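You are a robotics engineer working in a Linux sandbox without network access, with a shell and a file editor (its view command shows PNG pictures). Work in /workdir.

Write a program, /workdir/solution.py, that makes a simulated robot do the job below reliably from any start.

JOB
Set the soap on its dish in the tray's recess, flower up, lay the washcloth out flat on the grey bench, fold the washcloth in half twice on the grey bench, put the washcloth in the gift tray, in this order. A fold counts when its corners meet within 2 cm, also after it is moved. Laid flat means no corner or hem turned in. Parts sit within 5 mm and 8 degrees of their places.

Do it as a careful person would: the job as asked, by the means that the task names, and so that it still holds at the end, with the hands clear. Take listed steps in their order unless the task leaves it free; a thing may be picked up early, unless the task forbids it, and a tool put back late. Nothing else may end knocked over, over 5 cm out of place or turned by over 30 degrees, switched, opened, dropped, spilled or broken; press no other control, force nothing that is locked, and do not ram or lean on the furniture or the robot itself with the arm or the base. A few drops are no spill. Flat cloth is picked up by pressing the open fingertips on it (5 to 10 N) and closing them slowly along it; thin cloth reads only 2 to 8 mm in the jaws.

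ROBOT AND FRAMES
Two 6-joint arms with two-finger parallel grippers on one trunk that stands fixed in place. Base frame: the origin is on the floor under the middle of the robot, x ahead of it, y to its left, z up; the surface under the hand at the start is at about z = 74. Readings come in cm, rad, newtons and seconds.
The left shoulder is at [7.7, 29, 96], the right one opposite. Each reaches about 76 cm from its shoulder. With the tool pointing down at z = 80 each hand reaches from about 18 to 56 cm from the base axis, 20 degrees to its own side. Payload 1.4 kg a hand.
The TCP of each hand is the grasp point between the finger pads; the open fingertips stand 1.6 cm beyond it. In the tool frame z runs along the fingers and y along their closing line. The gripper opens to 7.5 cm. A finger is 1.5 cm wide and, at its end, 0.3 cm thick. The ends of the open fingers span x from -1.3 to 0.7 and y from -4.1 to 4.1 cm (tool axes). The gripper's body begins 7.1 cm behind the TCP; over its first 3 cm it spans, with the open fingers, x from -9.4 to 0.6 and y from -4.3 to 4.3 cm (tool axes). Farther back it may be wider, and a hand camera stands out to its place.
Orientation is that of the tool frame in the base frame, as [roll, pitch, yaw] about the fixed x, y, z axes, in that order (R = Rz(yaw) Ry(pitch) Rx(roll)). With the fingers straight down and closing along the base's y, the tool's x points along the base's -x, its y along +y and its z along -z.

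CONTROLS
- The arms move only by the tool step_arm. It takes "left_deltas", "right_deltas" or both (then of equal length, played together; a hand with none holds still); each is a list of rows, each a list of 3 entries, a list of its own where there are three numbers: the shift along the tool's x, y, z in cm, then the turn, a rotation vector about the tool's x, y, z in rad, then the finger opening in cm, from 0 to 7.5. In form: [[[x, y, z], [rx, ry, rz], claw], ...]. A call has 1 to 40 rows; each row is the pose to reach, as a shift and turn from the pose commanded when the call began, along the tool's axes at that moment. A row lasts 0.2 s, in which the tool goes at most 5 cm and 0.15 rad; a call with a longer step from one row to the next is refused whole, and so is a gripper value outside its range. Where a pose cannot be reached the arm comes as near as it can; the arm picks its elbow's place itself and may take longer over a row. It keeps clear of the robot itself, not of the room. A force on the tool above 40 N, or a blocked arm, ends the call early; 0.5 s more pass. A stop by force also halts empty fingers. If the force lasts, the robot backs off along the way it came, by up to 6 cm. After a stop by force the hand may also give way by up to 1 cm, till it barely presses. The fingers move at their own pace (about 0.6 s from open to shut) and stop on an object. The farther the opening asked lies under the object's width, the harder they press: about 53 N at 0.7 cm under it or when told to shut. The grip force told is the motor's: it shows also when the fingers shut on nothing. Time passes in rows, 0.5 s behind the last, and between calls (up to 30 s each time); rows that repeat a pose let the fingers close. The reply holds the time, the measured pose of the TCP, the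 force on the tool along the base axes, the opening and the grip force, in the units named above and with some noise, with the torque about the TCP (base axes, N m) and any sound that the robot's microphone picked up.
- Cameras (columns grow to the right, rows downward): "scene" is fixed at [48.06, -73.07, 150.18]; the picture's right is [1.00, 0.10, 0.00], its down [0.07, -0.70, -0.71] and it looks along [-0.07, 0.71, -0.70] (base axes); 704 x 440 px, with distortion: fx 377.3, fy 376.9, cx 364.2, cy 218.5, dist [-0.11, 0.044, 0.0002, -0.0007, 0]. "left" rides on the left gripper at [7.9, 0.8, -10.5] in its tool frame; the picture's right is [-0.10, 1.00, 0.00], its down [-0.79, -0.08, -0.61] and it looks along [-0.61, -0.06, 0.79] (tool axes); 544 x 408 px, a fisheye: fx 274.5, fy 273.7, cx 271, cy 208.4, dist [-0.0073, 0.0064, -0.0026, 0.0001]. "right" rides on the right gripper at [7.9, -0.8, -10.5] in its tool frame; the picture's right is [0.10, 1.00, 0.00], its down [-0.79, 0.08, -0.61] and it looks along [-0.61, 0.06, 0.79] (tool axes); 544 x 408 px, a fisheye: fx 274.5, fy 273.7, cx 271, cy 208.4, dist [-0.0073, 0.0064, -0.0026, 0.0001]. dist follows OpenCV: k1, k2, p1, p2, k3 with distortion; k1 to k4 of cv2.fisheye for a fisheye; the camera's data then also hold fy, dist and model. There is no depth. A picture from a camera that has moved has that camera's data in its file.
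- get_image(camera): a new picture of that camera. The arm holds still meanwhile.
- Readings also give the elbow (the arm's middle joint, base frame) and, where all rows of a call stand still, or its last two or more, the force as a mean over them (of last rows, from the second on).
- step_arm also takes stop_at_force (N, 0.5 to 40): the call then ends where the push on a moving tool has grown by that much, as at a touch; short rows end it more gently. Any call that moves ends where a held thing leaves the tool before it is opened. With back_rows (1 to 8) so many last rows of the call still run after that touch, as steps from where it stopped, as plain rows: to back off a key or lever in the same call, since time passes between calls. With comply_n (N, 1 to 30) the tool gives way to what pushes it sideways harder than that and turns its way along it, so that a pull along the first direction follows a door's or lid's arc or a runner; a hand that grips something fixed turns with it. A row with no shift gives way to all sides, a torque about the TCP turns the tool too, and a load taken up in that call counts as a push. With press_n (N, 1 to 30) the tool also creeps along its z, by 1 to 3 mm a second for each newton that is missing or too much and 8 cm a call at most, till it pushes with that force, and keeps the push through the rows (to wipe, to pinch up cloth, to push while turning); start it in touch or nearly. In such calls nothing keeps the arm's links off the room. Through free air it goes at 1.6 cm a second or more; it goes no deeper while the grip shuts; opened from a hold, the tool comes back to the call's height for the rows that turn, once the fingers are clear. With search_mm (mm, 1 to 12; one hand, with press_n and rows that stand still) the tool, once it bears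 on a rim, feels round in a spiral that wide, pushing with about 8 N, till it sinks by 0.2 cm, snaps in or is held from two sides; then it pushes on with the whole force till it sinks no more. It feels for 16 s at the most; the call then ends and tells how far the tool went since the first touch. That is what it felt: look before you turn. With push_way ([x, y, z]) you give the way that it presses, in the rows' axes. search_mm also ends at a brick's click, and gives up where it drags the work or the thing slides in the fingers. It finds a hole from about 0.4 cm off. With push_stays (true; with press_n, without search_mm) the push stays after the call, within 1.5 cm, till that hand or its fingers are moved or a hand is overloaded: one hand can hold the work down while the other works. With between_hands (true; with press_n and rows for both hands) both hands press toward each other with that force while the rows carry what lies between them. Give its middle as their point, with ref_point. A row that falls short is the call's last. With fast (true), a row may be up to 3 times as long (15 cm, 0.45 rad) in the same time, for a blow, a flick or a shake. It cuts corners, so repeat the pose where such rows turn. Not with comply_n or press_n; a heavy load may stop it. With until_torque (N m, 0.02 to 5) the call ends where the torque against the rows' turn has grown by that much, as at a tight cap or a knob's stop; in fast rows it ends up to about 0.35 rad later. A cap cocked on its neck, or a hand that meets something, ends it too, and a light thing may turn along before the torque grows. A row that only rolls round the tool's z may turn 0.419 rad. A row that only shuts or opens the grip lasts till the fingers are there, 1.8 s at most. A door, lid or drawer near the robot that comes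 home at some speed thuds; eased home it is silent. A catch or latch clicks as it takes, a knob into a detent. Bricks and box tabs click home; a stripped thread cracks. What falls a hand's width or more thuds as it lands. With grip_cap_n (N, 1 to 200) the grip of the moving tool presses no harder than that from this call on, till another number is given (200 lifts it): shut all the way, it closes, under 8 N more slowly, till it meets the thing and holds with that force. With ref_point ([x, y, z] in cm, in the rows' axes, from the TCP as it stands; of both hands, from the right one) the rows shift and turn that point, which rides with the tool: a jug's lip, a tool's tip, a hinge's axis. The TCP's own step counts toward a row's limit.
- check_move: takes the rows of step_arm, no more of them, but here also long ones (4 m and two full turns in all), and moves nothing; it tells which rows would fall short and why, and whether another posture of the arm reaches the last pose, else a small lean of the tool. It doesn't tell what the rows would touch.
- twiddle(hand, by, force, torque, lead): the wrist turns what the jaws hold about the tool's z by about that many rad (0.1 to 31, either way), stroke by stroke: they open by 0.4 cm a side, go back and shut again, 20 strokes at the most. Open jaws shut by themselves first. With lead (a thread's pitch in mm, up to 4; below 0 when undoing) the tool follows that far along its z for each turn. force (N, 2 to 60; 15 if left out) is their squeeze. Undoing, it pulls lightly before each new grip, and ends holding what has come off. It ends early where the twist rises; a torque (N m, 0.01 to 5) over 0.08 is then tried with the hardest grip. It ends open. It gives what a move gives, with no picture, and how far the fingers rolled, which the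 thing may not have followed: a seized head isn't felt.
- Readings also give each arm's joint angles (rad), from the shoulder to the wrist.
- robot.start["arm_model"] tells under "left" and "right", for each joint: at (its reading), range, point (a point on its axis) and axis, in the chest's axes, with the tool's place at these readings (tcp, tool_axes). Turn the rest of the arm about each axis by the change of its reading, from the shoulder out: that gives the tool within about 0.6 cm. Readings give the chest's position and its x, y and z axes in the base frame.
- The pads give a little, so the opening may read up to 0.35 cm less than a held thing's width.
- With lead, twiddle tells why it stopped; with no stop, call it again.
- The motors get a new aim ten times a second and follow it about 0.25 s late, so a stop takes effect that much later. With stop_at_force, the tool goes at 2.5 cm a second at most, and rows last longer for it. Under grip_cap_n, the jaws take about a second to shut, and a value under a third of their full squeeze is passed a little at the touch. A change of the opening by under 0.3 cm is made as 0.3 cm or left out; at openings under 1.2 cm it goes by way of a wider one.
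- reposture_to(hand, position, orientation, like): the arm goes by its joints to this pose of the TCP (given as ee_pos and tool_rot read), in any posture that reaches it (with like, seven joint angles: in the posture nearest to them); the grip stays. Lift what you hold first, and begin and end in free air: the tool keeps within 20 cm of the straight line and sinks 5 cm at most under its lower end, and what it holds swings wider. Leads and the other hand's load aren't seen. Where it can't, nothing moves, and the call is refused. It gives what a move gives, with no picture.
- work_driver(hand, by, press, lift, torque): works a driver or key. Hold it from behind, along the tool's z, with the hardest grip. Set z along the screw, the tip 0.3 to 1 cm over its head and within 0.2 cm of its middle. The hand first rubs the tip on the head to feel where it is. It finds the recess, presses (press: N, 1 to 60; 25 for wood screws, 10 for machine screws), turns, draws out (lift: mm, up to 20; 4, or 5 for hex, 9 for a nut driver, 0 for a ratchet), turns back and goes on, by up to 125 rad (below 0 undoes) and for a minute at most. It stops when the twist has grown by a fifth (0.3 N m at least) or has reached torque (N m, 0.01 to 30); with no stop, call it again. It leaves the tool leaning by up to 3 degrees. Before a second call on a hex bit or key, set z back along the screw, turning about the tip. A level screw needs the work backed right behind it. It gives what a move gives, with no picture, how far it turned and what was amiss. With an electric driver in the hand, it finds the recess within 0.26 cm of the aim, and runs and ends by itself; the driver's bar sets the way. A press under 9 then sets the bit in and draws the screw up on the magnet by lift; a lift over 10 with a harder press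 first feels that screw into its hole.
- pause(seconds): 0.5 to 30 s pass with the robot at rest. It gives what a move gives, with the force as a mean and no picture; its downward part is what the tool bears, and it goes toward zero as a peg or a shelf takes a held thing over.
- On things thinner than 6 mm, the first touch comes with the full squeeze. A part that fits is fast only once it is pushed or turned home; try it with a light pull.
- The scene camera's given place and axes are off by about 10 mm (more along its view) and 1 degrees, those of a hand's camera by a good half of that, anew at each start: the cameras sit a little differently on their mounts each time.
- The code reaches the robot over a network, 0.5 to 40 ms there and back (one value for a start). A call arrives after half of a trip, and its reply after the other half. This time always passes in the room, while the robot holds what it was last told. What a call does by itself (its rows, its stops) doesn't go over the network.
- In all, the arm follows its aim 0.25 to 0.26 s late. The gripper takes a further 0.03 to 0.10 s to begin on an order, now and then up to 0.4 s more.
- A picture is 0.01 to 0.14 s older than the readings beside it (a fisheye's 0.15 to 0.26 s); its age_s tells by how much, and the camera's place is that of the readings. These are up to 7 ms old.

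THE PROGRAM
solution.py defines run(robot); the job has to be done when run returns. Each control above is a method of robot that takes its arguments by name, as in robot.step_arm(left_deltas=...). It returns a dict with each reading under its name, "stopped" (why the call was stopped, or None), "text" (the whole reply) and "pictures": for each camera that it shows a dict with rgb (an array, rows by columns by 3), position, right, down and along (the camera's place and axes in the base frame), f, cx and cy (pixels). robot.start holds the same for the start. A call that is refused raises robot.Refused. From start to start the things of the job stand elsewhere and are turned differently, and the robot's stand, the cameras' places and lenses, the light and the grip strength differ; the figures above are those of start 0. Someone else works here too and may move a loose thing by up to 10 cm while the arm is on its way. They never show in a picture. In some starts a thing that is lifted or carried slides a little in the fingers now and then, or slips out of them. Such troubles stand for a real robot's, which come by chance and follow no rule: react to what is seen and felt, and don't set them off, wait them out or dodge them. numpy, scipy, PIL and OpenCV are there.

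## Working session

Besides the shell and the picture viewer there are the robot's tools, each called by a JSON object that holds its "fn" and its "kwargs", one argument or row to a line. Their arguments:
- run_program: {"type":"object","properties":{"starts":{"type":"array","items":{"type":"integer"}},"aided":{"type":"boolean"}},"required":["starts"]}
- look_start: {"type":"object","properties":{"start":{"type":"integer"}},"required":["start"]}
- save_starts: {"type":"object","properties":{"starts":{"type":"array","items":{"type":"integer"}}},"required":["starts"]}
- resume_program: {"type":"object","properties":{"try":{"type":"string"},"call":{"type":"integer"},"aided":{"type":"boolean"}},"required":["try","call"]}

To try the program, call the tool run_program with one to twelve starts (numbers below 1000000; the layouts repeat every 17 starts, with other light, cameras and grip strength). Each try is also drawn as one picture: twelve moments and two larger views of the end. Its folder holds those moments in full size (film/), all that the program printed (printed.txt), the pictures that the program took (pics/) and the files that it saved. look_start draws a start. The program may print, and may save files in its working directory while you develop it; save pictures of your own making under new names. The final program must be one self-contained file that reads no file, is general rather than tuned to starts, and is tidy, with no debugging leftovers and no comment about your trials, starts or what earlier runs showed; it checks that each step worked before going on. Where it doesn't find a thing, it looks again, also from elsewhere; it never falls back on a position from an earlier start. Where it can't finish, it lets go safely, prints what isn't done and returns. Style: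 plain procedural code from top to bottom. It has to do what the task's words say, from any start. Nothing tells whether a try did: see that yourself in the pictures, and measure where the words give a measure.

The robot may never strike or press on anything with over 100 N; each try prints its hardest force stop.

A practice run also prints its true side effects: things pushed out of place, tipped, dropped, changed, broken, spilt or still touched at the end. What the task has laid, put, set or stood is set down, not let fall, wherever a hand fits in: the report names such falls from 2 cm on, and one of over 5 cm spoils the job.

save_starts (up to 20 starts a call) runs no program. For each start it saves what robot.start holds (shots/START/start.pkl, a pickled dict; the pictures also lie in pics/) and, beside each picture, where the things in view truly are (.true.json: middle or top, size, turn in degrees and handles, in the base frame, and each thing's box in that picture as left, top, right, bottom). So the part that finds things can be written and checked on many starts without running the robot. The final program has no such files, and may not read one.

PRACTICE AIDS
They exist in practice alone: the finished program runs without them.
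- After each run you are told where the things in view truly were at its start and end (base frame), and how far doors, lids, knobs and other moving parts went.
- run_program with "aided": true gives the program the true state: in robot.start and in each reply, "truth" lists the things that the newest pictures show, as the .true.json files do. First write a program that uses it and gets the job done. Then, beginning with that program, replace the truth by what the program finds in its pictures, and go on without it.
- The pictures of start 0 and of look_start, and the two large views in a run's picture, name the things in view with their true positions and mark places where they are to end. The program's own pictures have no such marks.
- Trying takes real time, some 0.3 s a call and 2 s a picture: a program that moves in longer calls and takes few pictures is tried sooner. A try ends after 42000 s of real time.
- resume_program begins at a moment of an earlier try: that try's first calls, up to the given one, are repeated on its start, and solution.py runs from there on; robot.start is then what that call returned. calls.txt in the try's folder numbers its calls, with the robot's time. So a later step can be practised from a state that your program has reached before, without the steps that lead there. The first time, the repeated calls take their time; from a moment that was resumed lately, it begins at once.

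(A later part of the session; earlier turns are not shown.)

{"fn": "run_program", "kwargs": {
  "starts": [102,103,105,106,107,108,110,114,115,116,117,118],
  "aided": true
}}

```text
start 102: the program ran to its end; ended at 582 s after 356 calls; force stops 0; side effects: none; picture: runs/025_start102/film.png
truly, at the start (base frame, cm): wooden gift tray middle [55.9, -31.4, 75.7], turned 173.0 degrees; soap dish middle [54.0, 34.5, 76.1], turned -3.0 degrees; round soap middle [48.8, 8.3, 75.2], turned -11.0 degrees; washcloth middle [52.7, -4.7, 76.4], its own corners [[55.6, 1.1, 74.3], [46.8, -4.0, 74.3], [49.0, -19.6, 75.3], [58.9, 1.4, 74.3]], 31% lying open; grey bench top [73.5, -3.5, 74.0], turned -90.0 degrees; gift tray top [60.1, -31.9, 74.6], turned 173.0 degrees; dish board middle [53.7, 29.5, 74.4], turned -93.0 degrees
truly, at the end (base frame, cm): wooden gift tray middle [55.4, -31.4, 75.7], turned 173.0 degrees; soap dish middle [45.3, -30.1, 78.0], turned 173.0 degrees; round soap middle [45.2, -30.2, 79.9], turned -10.0 degrees; washcloth middle [59.9, -32.1, 75.8], its own corners [[67.5, -25.1, 74.9], [67.3, -25.2, 75.5], [67.0, -25.5, 76.1], [67.4, -26.8, 76.9]], 26% lying open; grey bench top [73.5, -3.5, 74.0], turned -90.0 degrees; gift tray top [59.5, -31.9, 74.6], turned 173.0 degrees; dish board middle [53.7, 29.5, 74.4], turned -93.0 degrees

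start 103: the program ran to its end; ended at 540 s after 330 calls; force stops 0; side effects: none; picture: runs/025_start103/film.png
truly, at the start (base frame, cm): wooden gift tray middle [48.1, -35.5, 75.7], turned -165.0 degrees; soap dish middle [41.1, 28.8, 76.1], turned 26.0 degrees; round soap middle [43.8, 6.3, 75.2], turned -45.0 degrees; washcloth middle [47.6, -9.8, 76.5], its own corners [[50.6, -3.9, 74.3], [41.8, -9.0, 74.3], [44.0, -25.2, 74.3], [53.5, -3.6, 74.3]], 31% lying open; grey bench top [68.5, -8.5, 74.0], turned -90.0 degrees; gift tray top [52.2, -34.4, 74.6], turned -165.0 degrees; dish board middle [43.3, 24.3, 74.4], turned -64.0 degrees
truly, at the end (base frame, cm): wooden gift tray middle [48.1, -35.5, 75.7], turned -165.0 degrees; soap dish middle [38.3, -38.0, 78.0], turned 15.0 degrees; round soap middle [38.2, -38.1, 79.9], turned -104.0 degrees; washcloth middle [52.5, -34.1, 75.9], its own corners [[58.2, -26.1, 74.9], [58.6, -26.4, 75.5], [59.1, -26.3, 76.0], [58.5, -26.9, 77.0]], 25% lying open; grey bench top [68.5, -8.5, 74.0], turned -90.0 degrees; gift tray top [52.2, -34.4, 74.6], turned -165.0 degrees; dish board middle [43.3, 24.3, 74.4], turned -64.0 degrees

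start 105: the program ran to its end; ended at 502 s after 449 calls; force stops 0; side effects: none; picture: runs/025_start105/film.png
truly, at the start (base frame, cm): wooden gift tray middle [47.2, -32.5, 75.7], turned 165.0 degrees; soap dish middle [45.6, 32.5, 76.1], turned -3.0 degrees; round soap middle [30.7, 21.0, 75.2], turned -85.0 degrees; washcloth middle [42.7, -4.6, 76.4], its own corners [[45.6, 1.1, 74.3], [36.8, -4.0, 74.3], [39.1, -19.0, 75.8], [48.8, 1.7, 74.3]], 31% lying open; grey bench top [63.5, -3.5, 74.0], turned -90.0 degrees; gift tray top [51.2, -33.5, 74.6], turned 165.0 degrees; dish board middle [45.3, 27.6, 74.4], turned -93.0 degrees
truly, at the end (base frame, cm): wooden gift tray middle [47.2, -32.4, 75.7], turned 165.0 degrees; soap dish middle [37.2, -29.6, 78.0], turned -15.0 degrees; round soap middle [37.3, -29.8, 79.9], turned -86.0 degrees; washcloth middle [42.7, -4.7, 76.4], its own corners [[45.5, 1.2, 74.3], [36.8, -4.0, 74.3], [39.1, -19.0, 75.8], [48.8, 1.7, 74.3]], 32% lying open; grey bench top [63.5, -3.5, 74.0], turned -90.0 degrees; gift tray top [51.2, -33.5, 74.6], turned 165.0 degrees; dish board middle [45.3, 27.6, 74.4], turned -93.0 degrees

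start 106: the program ran to its end; ended at 543 s after 332 calls; force stops 0; side effects: none; picture: runs/025_start106/film.png
truly, at the start (base frame, cm): wooden gift tray middle [47.8, -22.1, 75.7], turned 168.0 degrees; soap dish middle [34.8, 17.0, 75.2], turned 14.0 degrees; round soap middle [57.7, 13.0, 75.2], turned -32.0 degrees; washcloth middle [47.7, 5.2, 76.4], its own corners [[50.6, 11.1, 74.3], [41.8, 6.0, 74.3], [44.1, -10.1, 74.3], [53.6, 11.4, 74.3]], 31% lying open; grey bench top [68.5, 6.5, 74.0], turned -90.0 degrees; gift tray top [51.9, -23.0, 74.6], turned 168.0 degrees; dish board middle [49.6, 40.5, 74.4], turned -87.0 degrees
truly, at the end (base frame, cm): wooden gift tray middle [47.8, -22.1, 75.7], turned 168.0 degrees; soap dish middle [37.8, -19.8, 78.0], turned 168.0 degrees; round soap middle [37.7, -19.7, 79.9], turned -31.0 degrees; washcloth middle [51.6, -23.5, 75.9], its own corners [[59.9, -17.8, 74.9], [60.1, -17.7, 75.5], [59.4, -17.1, 76.0], [58.7, -18.2, 77.0]], 26% lying open; grey bench top [68.5, 6.5, 74.0], turned -90.0 degrees; gift tray top [51.9, -23.0, 74.6], turned 168.0 degrees; dish board middle [49.6, 40.5, 74.4], turned -87.0 degrees

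start 107: the program ran to its end; ended at 568 s after 347 calls; force stops 0; side effects: none; picture: runs/025_start107/film.png
truly, at the start (base frame, cm): wooden gift tray middle [47.5, -31.5, 75.7], turned 180.0 degrees; soap dish middle [33.9, 2.8, 75.2], turned -65.0 degrees; round soap middle [45.5, 14.5, 75.2], turned 127.0 degrees; washcloth middle [47.6, 0.2, 76.5], its own corners [[50.6, 6.0, 74.3], [41.8, 1.0, 74.3], [44.0, -15.2, 74.3], [53.5, 6.4, 74.3]], 31% lying open; grey bench top [68.5, 1.5, 74.0], turned -90.0 degrees; gift tray top [51.7, -31.5, 74.6], turned 180.0 degrees; dish board middle [43.2, 34.8, 74.4], turned -84.0 degrees
truly, at the end (base frame, cm): wooden gift tray middle [47.5, -31.3, 75.7], turned 180.0 degrees; soap dish middle [37.3, -31.3, 78.0], turned 0.0 degrees; round soap middle [37.4, -31.3, 79.9], turned 126.0 degrees; washcloth middle [51.1, -32.2, 76.0], its own corners [[57.4, -24.3, 74.9], [56.8, -24.8, 75.5], [57.4, -24.5, 75.9], [57.6, -25.6, 77.0]], 25% lying open; grey bench top [68.5, 1.5, 74.0], turned -90.0 degrees; gift tray top [51.7, -31.4, 74.6], turned 180.0 degrees; dish board middle [43.2, 34.8, 74.4], turned -84.0 degrees

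start 108: the program ran to its end; ended at 626 s after 372 calls; force stops 0; side effects: none; picture: runs/025_start108/film.png
truly, at the start (base frame, cm): wooden gift tray middle [57.9, -40.1, 75.7], turned -172.0 degrees; soap dish middle [40.2, 8.6, 75.2], turned -4.0 degrees; round soap middle [40.2, -2.3, 75.2], turned -119.0 degrees; washcloth middle [52.6, -14.8, 76.5], its own corners [[55.6, -9.0, 74.3], [46.8, -14.0, 74.3], [49.0, -30.2, 74.3], [58.5, -8.6, 74.3]], 31% lying open; grey bench top [73.5, -13.5, 74.0], turned -90.0 degrees; gift tray top [62.1, -39.6, 74.6], turned -172.0 degrees; dish board middle [55.6, 19.5, 74.4], turned -114.0 degrees
truly, at the end (base frame, cm): wooden gift tray middle [57.9, -40.1, 75.7], turned -172.0 degrees; soap dish middle [47.9, -41.3, 78.0], turned 8.0 degrees; round soap middle [47.8, -41.3, 79.9], turned -116.0 degrees; washcloth middle [62.6, -39.1, 75.9], its own corners [[68.6, -31.1, 74.9], [68.6, -31.1, 75.5], [68.6, -31.2, 76.1], [69.5, -32.3, 76.8]], 26% lying open; grey bench top [73.5, -13.5, 74.0], turned -90.0 degrees; gift tray top [62.1, -39.5, 74.6], turned -172.0 degrees; dish board middle [55.6, 19.5, 74.4], turned -114.0 degrees

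start 110: the program ran to its end; ended at 581 s after 349 calls; force stops 0; side effects: none; picture: runs/025_start110/film.png
truly, at the start (base frame, cm): wooden gift tray middle [53.7, -40.6, 75.7], turned -158.0 degrees; soap dish middle [63.4, -11.6, 75.2], turned -41.0 degrees; round soap middle [36.4, 17.1, 75.2], turned 96.0 degrees; washcloth middle [47.6, -14.8, 76.5], its own corners [[50.6, -9.0, 74.3], [41.8, -14.0, 74.3], [44.0, -30.2, 74.3], [53.5, -8.6, 74.3]], 31% lying open; grey bench top [68.5, -13.5, 74.0], turned -90.0 degrees; gift tray top [57.6, -39.1, 74.6], turned -158.0 degrees; dish board middle [50.9, 17.8, 74.4], turned -72.0 degrees
truly, at the end (base frame, cm): wooden gift tray middle [53.7, -40.8, 75.7], turned -158.0 degrees; soap dish middle [44.4, -44.8, 78.0], turned -158.0 degrees; round soap middle [44.2, -44.9, 79.9], turned 96.0 degrees; washcloth middle [58.2, -39.2, 75.9], its own corners [[62.9, -30.8, 74.9], [62.7, -30.7, 75.4], [62.4, -29.7, 76.0], [63.2, -30.9, 76.8]], 26% lying open; grey bench top [68.5, -13.5, 74.0], turned -90.0 degrees; gift tray top [57.6, -39.2, 74.6], turned -158.0 degrees; dish board middle [50.9, 17.8, 74.4], turned -72.0 degrees

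start 114: the program ran to its end; ended at 861 s after 492 calls; force stops 0; side effects: none; picture: runs/025_start114/film.png
truly, at the start (base frame, cm): wooden gift tray middle [52.8, -29.3, 75.7], turned 175.0 degrees; soap dish middle [41.0, 24.6, 75.2], turned 29.0 degrees; round soap middle [55.2, -9.3, 75.2], turned -111.0 degrees; washcloth middle [52.5, 0.2, 76.4], its own corners [[55.6, 6.0, 74.3], [46.8, 1.0, 74.3], [48.8, -15.3, 74.3], [61.9, 6.5, 74.4]], 32% lying open; grey bench top [73.5, 1.5, 74.0], turned -90.0 degrees; gift tray top [57.0, -29.7, 74.6], turned 175.0 degrees; dish board middle [55.6, 36.2, 74.4], turned -78.0 degrees
truly, at the end (base frame, cm): wooden gift tray middle [52.8, -29.2, 75.7], turned 175.0 degrees; soap dish middle [42.6, -28.2, 78.0], turned -5.0 degrees; round soap middle [42.4, -28.3, 79.9], turned -123.0 degrees; washcloth middle [57.5, -29.9, 75.9], its own corners [[66.0, -25.2, 75.6], [65.5, -25.1, 76.7], [65.4, -23.4, 74.9], [64.8, -23.8, 75.6]], 25% lying open; grey bench top [73.5, 1.5, 74.0], turned -90.0 degrees; gift tray top [57.0, -29.6, 74.6], turned 175.0 degrees; dish board middle [55.6, 36.2, 74.4], turned -78.0 degrees

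start 115: the program ran to its end; ended at 509 s after 314 calls; force stops 0; side effects: none; picture: runs/025_start115/film.png
truly, at the start (base frame, cm): wooden gift tray middle [47.0, -36.0, 75.7], turned -174.0 degrees; soap dish middle [45.1, 31.4, 76.1], turned -5.0 degrees; round soap middle [43.1, 7.5, 75.2], turned -98.0 degrees; washcloth middle [42.6, -9.8, 76.5], its own corners [[45.6, -3.9, 74.3], [36.8, -9.0, 74.3], [39.0, -25.2, 74.3], [48.5, -3.6, 74.3]], 31% lying open; grey bench top [63.5, -8.5, 74.0], turned -90.0 degrees; gift tray top [51.2, -35.5, 74.6], turned -174.0 degrees; dish board middle [44.7, 26.5, 74.4], turned -95.0 degrees
truly, at the end (base frame, cm): wooden gift tray middle [47.0, -36.0, 75.7], turned -174.0 degrees; soap dish middle [36.9, -36.9, 78.0], turned -174.0 degrees; round soap middle [36.7, -37.3, 79.9], turned -97.0 degrees; washcloth middle [51.5, -35.2, 75.9], its own corners [[58.1, -27.7, 74.9], [57.8, -27.3, 75.4], [57.7, -27.0, 76.0], [57.5, -28.2, 76.8]], 26% lying open; grey bench top [63.5, -8.5, 74.0], turned -90.0 degrees; gift tray top [51.2, -35.5, 74.6], turned -174.0 degrees; dish board middle [44.7, 26.5, 74.4], turned -95.0 degrees

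start 116: the program ran to its end; ended at 994 s after 562 calls; force stops 0; side effects: none; picture: runs/025_start116/film.png
truly, at the start (base frame, cm): wooden gift tray middle [50.7, -36.1, 75.7], turned -172.0 degrees; soap dish middle [63.9, 6.8, 75.2], turned -166.0 degrees; round soap middle [34.2, -3.4, 75.2], turned -62.0 degrees; washcloth middle [47.6, -9.8, 76.5], its own corners [[50.6, -3.9, 74.3], [41.8, -9.0, 74.3], [44.0, -25.2, 74.3], [53.5, -3.6, 74.3]], 31% lying open; grey bench top [68.5, -8.5, 74.0], turned -90.0 degrees; gift tray top [54.9, -35.5, 74.6], turned -172.0 degrees; dish board middle [47.6, 24.5, 74.4], turned -71.0 degrees
truly, at the end (base frame, cm): wooden gift tray middle [50.7, -36.2, 75.7], turned -172.0 degrees; soap dish middle [40.7, -37.5, 78.0], turned -172.0 degrees; round soap middle [40.7, -37.5, 79.9], turned -58.0 degrees; washcloth middle [55.0, -35.5, 75.9], its own corners [[61.2, -28.0, 75.4], [61.5, -28.6, 74.9], [62.1, -28.9, 76.5], [62.2, -27.8, 75.8]], 27% lying open; grey bench top [68.5, -8.5, 74.0], turned -90.0 degrees; gift tray top [54.9, -35.6, 74.6], turned -172.0 degrees; dish board middle [47.6, 24.5, 74.4], turned -71.0 degrees

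start 117: the program ran to its end; ended at 515 s after 322 calls; force stops 0; side effects: none; picture: runs/025_start117/film.png
truly, at the start (base frame, cm): wooden gift tray middle [47.9, -33.1, 75.7], turned 169.0 degrees; soap dish middle [47.6, 32.2, 76.1], turned -29.0 degrees; round soap middle [58.5, -4.0, 75.2], turned 144.0 degrees; washcloth middle [42.6, -4.8, 76.5], its own corners [[45.6, 1.1, 74.3], [36.8, -4.0, 74.3], [39.0, -20.2, 74.3], [48.5, 1.4, 74.3]], 31% lying open; grey bench top [63.5, -3.5, 74.0], turned -90.0 degrees; gift tray top [52.0, -33.9, 74.6], turned 169.0 degrees; dish board middle [45.2, 27.9, 74.4], turned -119.0 degrees
truly, at the end (base frame, cm): wooden gift tray middle [47.9, -33.1, 75.7], turned 169.0 degrees; soap dish middle [37.9, -31.3, 78.0], turned -11.0 degrees; round soap middle [37.7, -31.4, 79.9], turned 146.0 degrees; washcloth middle [52.4, -33.8, 75.9], its own corners [[60.7, -27.8, 74.9], [60.2, -27.3, 75.5], [60.6, -27.6, 76.0], [59.3, -28.4, 76.7]], 26% lying open; grey bench top [63.5, -3.5, 74.0], turned -90.0 degrees; gift tray top [52.0, -33.9, 74.6], turned 169.0 degrees; dish board middle [45.2, 27.9, 74.4], turned -119.0 degrees

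start 118: the program ran to its end; ended at 543 s after 331 calls; force stops 0; side effects: none; picture: runs/025_start118/film.png
truly, at the start (base frame, cm): wooden gift tray middle [49.0, -26.7, 75.7], turned -179.0 degrees; soap dish middle [28.9, 25.5, 75.2], turned 97.0 degrees; round soap middle [37.6, 16.2, 75.2], turned 106.0 degrees; washcloth middle [42.6, 0.2, 76.5], its own corners [[45.6, 6.1, 74.3], [36.8, 1.0, 74.3], [39.0, -15.2, 74.3], [48.5, 6.4, 74.3]], 31% lying open; grey bench top [63.5, 1.5, 74.0], turned -90.0 degrees; gift tray top [53.2, -26.6, 74.6], turned -179.0 degrees; dish board middle [44.6, 32.7, 74.4], turned -100.0 degrees
truly, at the end (base frame, cm): wooden gift tray middle [49.1, -26.6, 75.7], turned -179.0 degrees; soap dish middle [38.9, -26.7, 78.0], turned 1.0 degrees; round soap middle [38.8, -26.9, 79.9], turned 107.0 degrees; washcloth middle [53.9, -26.1, 75.9], its own corners [[61.0, -19.2, 74.9], [61.1, -19.1, 75.5], [61.1, -18.8, 76.1], [60.7, -19.9, 77.1]], 26% lying open; grey bench top [63.5, 1.5, 74.0], turned -90.0 degrees; gift tray top [53.3, -26.5, 74.6], turned -179.0 degrees; dish board middle [44.6, 32.7, 74.4], turned -100.0 degrees
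```

```bash
cd /workdir; for s in 102 103 106 107 108 110 114 115 116 117 118; do echo "== $s"; grep -E 'FOLD1|FOLDED|INTRAY|starting|mishap|STOPPED|ODD|folded twice|stopped|done|Error' runs/025_start$s/out.txt | cut -c1-170; done; echo; cut -c1-170 runs/025_start105/out.txt
```

```text
== 102
[458 #291] FOLD1 [ 0.  -0.4  1. ] [0.3 1.1 1. ]
[530 #328] folded twice with sides [15.6 15.2 16.4 15.2] and corners 2.0 cm apart
[530 #328] FOLDED [[0.0, 0.4, 0.6], [-0.2, 0.5, 1.2], [0.0, 1.8, 2.1]] spread 1.8
[565 #344] INTRAY [[-0.2, 0.1, 0.6], [-0.4, 0.5, 1.2], [0.1, 1.7, 2.0]] spread 1.7 at [ 0.1 -0. ] top 78.6
[582 #356] all done
== 103
[124 #89] STOPPED set_into_tray stopped in row 4 (right hand): the held thing left the tool; the commanded pose is now the measured one {}
[421 #267] FOLD1 [-0.4  0.8  0.7] [0.7 1.4 1. ]
[488 #302] folded twice with sides [15.5 14.9 16.2 15.4] and corners 1.1 cm apart
[488 #302] FOLDED [[-0.3, -0.8, 0.6], [0.1, -0.4, 1.2], [-0.6, -0.0, 2.2]] spread 0.89
[523 #318] INTRAY [[0.3, 0.4, 0.6], [0.8, 0.4, 1.1], [0.1, 0.9, 2.1]] spread 0.92 at [0.5 0.4] top 78.5
[540 #330] all done
== 106
[423 #268] FOLD1 [0.  0.7 0.9] [1.  1.  1.3]
[492 #304] folded twice with sides [15.  13.4 15.2 16.2] and corners 2.0 cm apart
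[492 #304] FOLDED [[0.0, -0.6, 0.7], [-1.0, -1.0, 1.2], [-1.5, 0.3, 2.1]] spread 1.8
[527 #320] INTRAY [[0.2, -0.1, 0.6], [-0.6, -0.6, 1.1], [-1.1, 0.7, 2.1]] spread 1.49 at [-0.1 -0.4] top 78.5
[544 #332] all done
== 107
[450 #285] FOLD1 [-0.3 -0.1  1. ] [0.4 1.1 1.2]
[518 #320] folded twice with sides [16.1 14.1 16.2 15.4] and corners 1.7 cm apart
[518 #320] FOLDED [[-0.3, 0.1, 0.6], [0.3, 0.0, 1.0], [0.6, 1.4, 2.0]] spread 1.64
[553 #335] INTRAY [[-0.6, 0.5, 0.6], [0.0, 0.2, 1.0], [0.2, 1.3, 2.1]] spread 1.32 at [-0.5 -0.5] top 78.6
[568 #347] all done
== 108
[107 #74] STOPPED set_into_tray stopped in row 10 (right hand): the held thing left the tool; the commanded pose is now the measured one {}
[505 #309] FOLD1 [0.1 0.4 0.9] [0.  0.8 1.1]
[573 #344] folded twice with sides [15.4 15.  15.8 15.5] and corners 1.3 cm apart
[573 #344] FOLDED [[0.0, -0.4, 0.6], [-0.4, -0.3, 1.2], [0.1, 0.9, 1.9]] spread 1.3
[609 #360] INTRAY [[0.0, 0.0, 0.6], [-0.0, 0.1, 1.2], [0.7, 1.3, 1.9]] spread 1.5 at [0.5 0.4] top 78.3
[626 #372] all done
== 110
[463 #286] FOLD1 [-0.3  0.7  1.1] [0.4 1.1 1.1]
[529 #321] folded twice with sides [15.5 14.2 15.7 15.9] and corners 2.0 cm apart
[529 #321] FOLDED [[-0.3, -0.5, 0.5], [-0.4, -0.7, 1.1], [-0.2, 0.5, 1.9]] spread 1.22
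[564 #337] INTRAY [[-0.1, -0.2, 0.5], [-0.1, -1.2, 1.1], [0.2, 0.2, 1.9]] spread 1.44 at [ 0.4 -0. ] top 78.2
[581 #349] all done
== 114
[391 #242] ODD lay_flat>take_lowest_corner right hand out of reach, approached as far as the arm can: row 5 (row 5: joint 4 at its end (1 is at the shoulder); short by 2.
[393 #242] starting over with the washcloth: the washcloth slipped from the fingers
[737 #425] FOLD1 [-0.6  0.6  0.9] [1.  1.7 0.9]
[809 #463] folded twice with sides [16.1 15.1 16.3 15.1] and corners 1.4 cm apart
[809 #463] FOLDED [[-0.6, -0.7, 0.6], [0.7, 0.3, 0.9], [-0.2, 0.3, 1.9]] spread 1.64
[844 #480] INTRAY [[-0.6, 0.5, 0.7], [0.8, 1.7, 0.7], [0.3, 1.7, 1.8]] spread 1.9 at [ 0.7 -0. ] top 78.4
[860 #492] all done
== 115
[394 #252] FOLD1 [-0.3  0.7  0.9] [0.9 1.2 1. ]
[460 #287] folded twice with sides [14.7 14.6 15.8 16. ] and corners 1.6 cm apart
[460 #287] FOLDED [[-0.4, -0.6, 0.6], [-0.8, -0.9, 1.2], [-1.4, 0.2, 1.9]] spread 1.41
[493 #302] INTRAY [[-0.3, -0.4, 0.5], [-0.3, -0.7, 1.1], [-0.7, 0.4, 1.9]] spread 1.22 at [0.3 0.8] top 78.5
[509 #314] all done
== 116
[256 #171] STOPPED lay_flat>take_a_corner>pinch stopped in row 2 (right hand): the held thing left the tool; the commanded pose is now the measured one {}
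[277 #185] STOPPED lay_flat>take_a_corner>pinch stopped in row 14 (right hand): the held thing left the tool; the commanded pose is now the measured one {'press_n': 8, 'p
[534 #319] FOLD1 [-0.4  0.7  0.5] [0.7 1.  1.2]
[598 #353] folded twice with sides [15.7 13.8 15.8 15.7] and corners 1.1 cm apart
[598 #353] FOLDED [[-0.4, -0.7, 0.4], [0.2, -0.5, 1.0], [-0.1, 0.7, 2.0]] spread 1.43
[633 #369] INTRAY [[-0.3, -0.5, 0.4], [0.6, -0.7, 0.9], [0.6, 0.2, 2.0]] spread 1.17 at [ 0.2 -0.1] top 78.5
[633 #369] starting over with the washcloth: the folded washcloth does not lie neatly in the tray
[877 #500] FOLD1 [-0.4  0.5  0.4] [0.9 1.3 0.5]
[943 #535] folded twice with sides [15.6 14.9 15.8 15.5] and corners 1.1 cm apart
[943 #535] FOLDED [[-0.4, -0.6, 0.4], [0.6, -0.5, 1.0], [0.1, 0.5, 1.7]] spread 1.21
[977 #550] INTRAY [[-0.2, -0.6, 0.5], [0.8, -0.7, 0.9], [0.6, 0.4, 1.6]] spread 1.27 at [0.5 0.1] top 78.4
[994 #562] all done
== 117
[397 #257] FOLD1 [-0.2  1.   0.6] [1.5 1.3 1.3]
[464 #293] folded twice with sides [15.2 14.6 15.4 15.8] and corners 1.5 cm apart
[464 #293] FOLDED [[-0.2, -1.0, 0.5], [0.1, -0.9, 1.1], [-1.5, -0.2, 1.9]] spread 1.75
[499 #310] INTRAY [[-0.6, -0.4, 0.6], [-0.1, -0.2, 1.1], [-1.3, 0.8, 1.8]] spread 1.53 at [0.1 0.4] top 78.8
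[515 #322] all done
== 118
[424 #266] FOLD1 [-0.2  0.5  0.9] [0.8 0.8 1. ]
[494 #303] folded twice with sides [15.3 13.7 15.7 15.7] and corners 1.3 cm apart
[494 #303] FOLDED [[-0.2, -0.3, 0.6], [-0.4, -0.4, 1.2], [-0.7, 0.9, 2.1]] spread 1.33
[527 #319] INTRAY [[0.1, -0.1, 0.6], [0.1, -0.4, 1.2], [-0.3, 0.7, 2.2]] spread 1.17 at [0.5 0.8] top 78.6
[543 #331] all done

[80 #61] . plan_move dish (('left', 0), [31.6, 0.0, 74.0, -90.0])
[98 #71] . pick_up left True 5.55
[110 #79] . set_down left True 7.5
[120 #86] . plan_move dish (('right', 0), [37.1, -30.0, 76.9, -15.2])
[134 #97] . pick_up right True 5.55
[151 #106] . set_down right True 7.47
[168 #119] the dish is -0.02, 0.09 cm from its place
[168 #119] TRUE dish True [0.06, 0.14] 76.8 tilt 0
[171 #122] . plan_move soap (('left', 0), [30.4, -7.2, 74.0, 0.0])
[182 #132] . pick_up left True 4.78
[193 #140] . set_down left True 7.49
[202 #147] . plan_move soap (('right', 0), [37.1, -30.0, 78.8, -15.2])
[213 #157] . pick_up right True 4.77
[224 #165] . set_down right True 7.47
[231 #172] . plan_move soap (('right', 0), [37.1, -30.0, 78.8, -15.2])
[243 #184] . pick_up right True 4.82
[250 #191] . set_down right True 7.5
[256 #198] . plan_move soap (('right', 0), [37.1, -30.0, 78.8, -15.2])
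[270 #212] . pick_up right True 4.8
[279 #222] . set_down right True 7.46
[286 #229] . plan_move soap (('right', 0), [37.1, -30.0, 78.8, -15.2])
[297 #241] . pick_up right True 4.81
[308 #251] . set_down right True 7.5
[314 #258] . plan_move soap (('right', 0), [37.1, -30.0, 78.8, -15.2])
[327 #271] . pick_up right True 4.82
[336 #280] . set_down right True 7.5
[342 #287] . plan_move soap (('right', 0), [37.1, -30.0, 78.8, -15.2])
[354 #299] . pick_up right True 4.77
[363 #308] . set_down right True 7.47
[369 #315] . plan_move soap (('right', 0), [37.1, -30.0, 78.8, -15.2])
[382 #328] . pick_up right True 4.82
[391 #338] . set_down right True 7.5
[398 #345] . plan_move soap (('right', 0), [37.1, -30.0, 78.8, -15.2])
[410 #358] . pick_up right True 4.67
[421 #368] . set_down right True 7.47
[428 #375] . plan_move soap (('right', 0), [37.1, -30.0, 78.8, -15.2])
[440 #388] . pick_up right True 4.81
[449 #397] . set_down right True 7.49
[455 #404] . plan_move soap (('right', 0), [37.1, -30.0, 78.8, -15.2])
[466 #416] STOPPED pick_up stopped in row 2 (right hand): the held thing left the tool; the commanded pose is now the measured one {}
[470 #418] . pick_up right False 7.5
[476 #425] . plan_move soap (('right', 0), [37.1, -30.0, 78.8, -15.2])
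[489 #437] . pick_up right True 4.82
[498 #446] . set_down right True 7.5
[498 #446] stopped: the soap would not sit in its place
[502 #449] not done: soap on the dish; washcloth laid flat, folded twice and in the tray
```

```bash
cd /workdir; ls; wc -l src/*
```

```text
dev
mont.py
pics
runs
shots
solution.py
src
start0
viz
   54 src/10_head.py
  364 src/20_arm.py
  216 src/30_cam.py
  149 src/40_cal.py
  158 src/45_find.py
  326 src/50_things.py
  140 src/60_cloth.py
  347 src/70_spread.py
  204 src/80_fold.py
 1958 total
```

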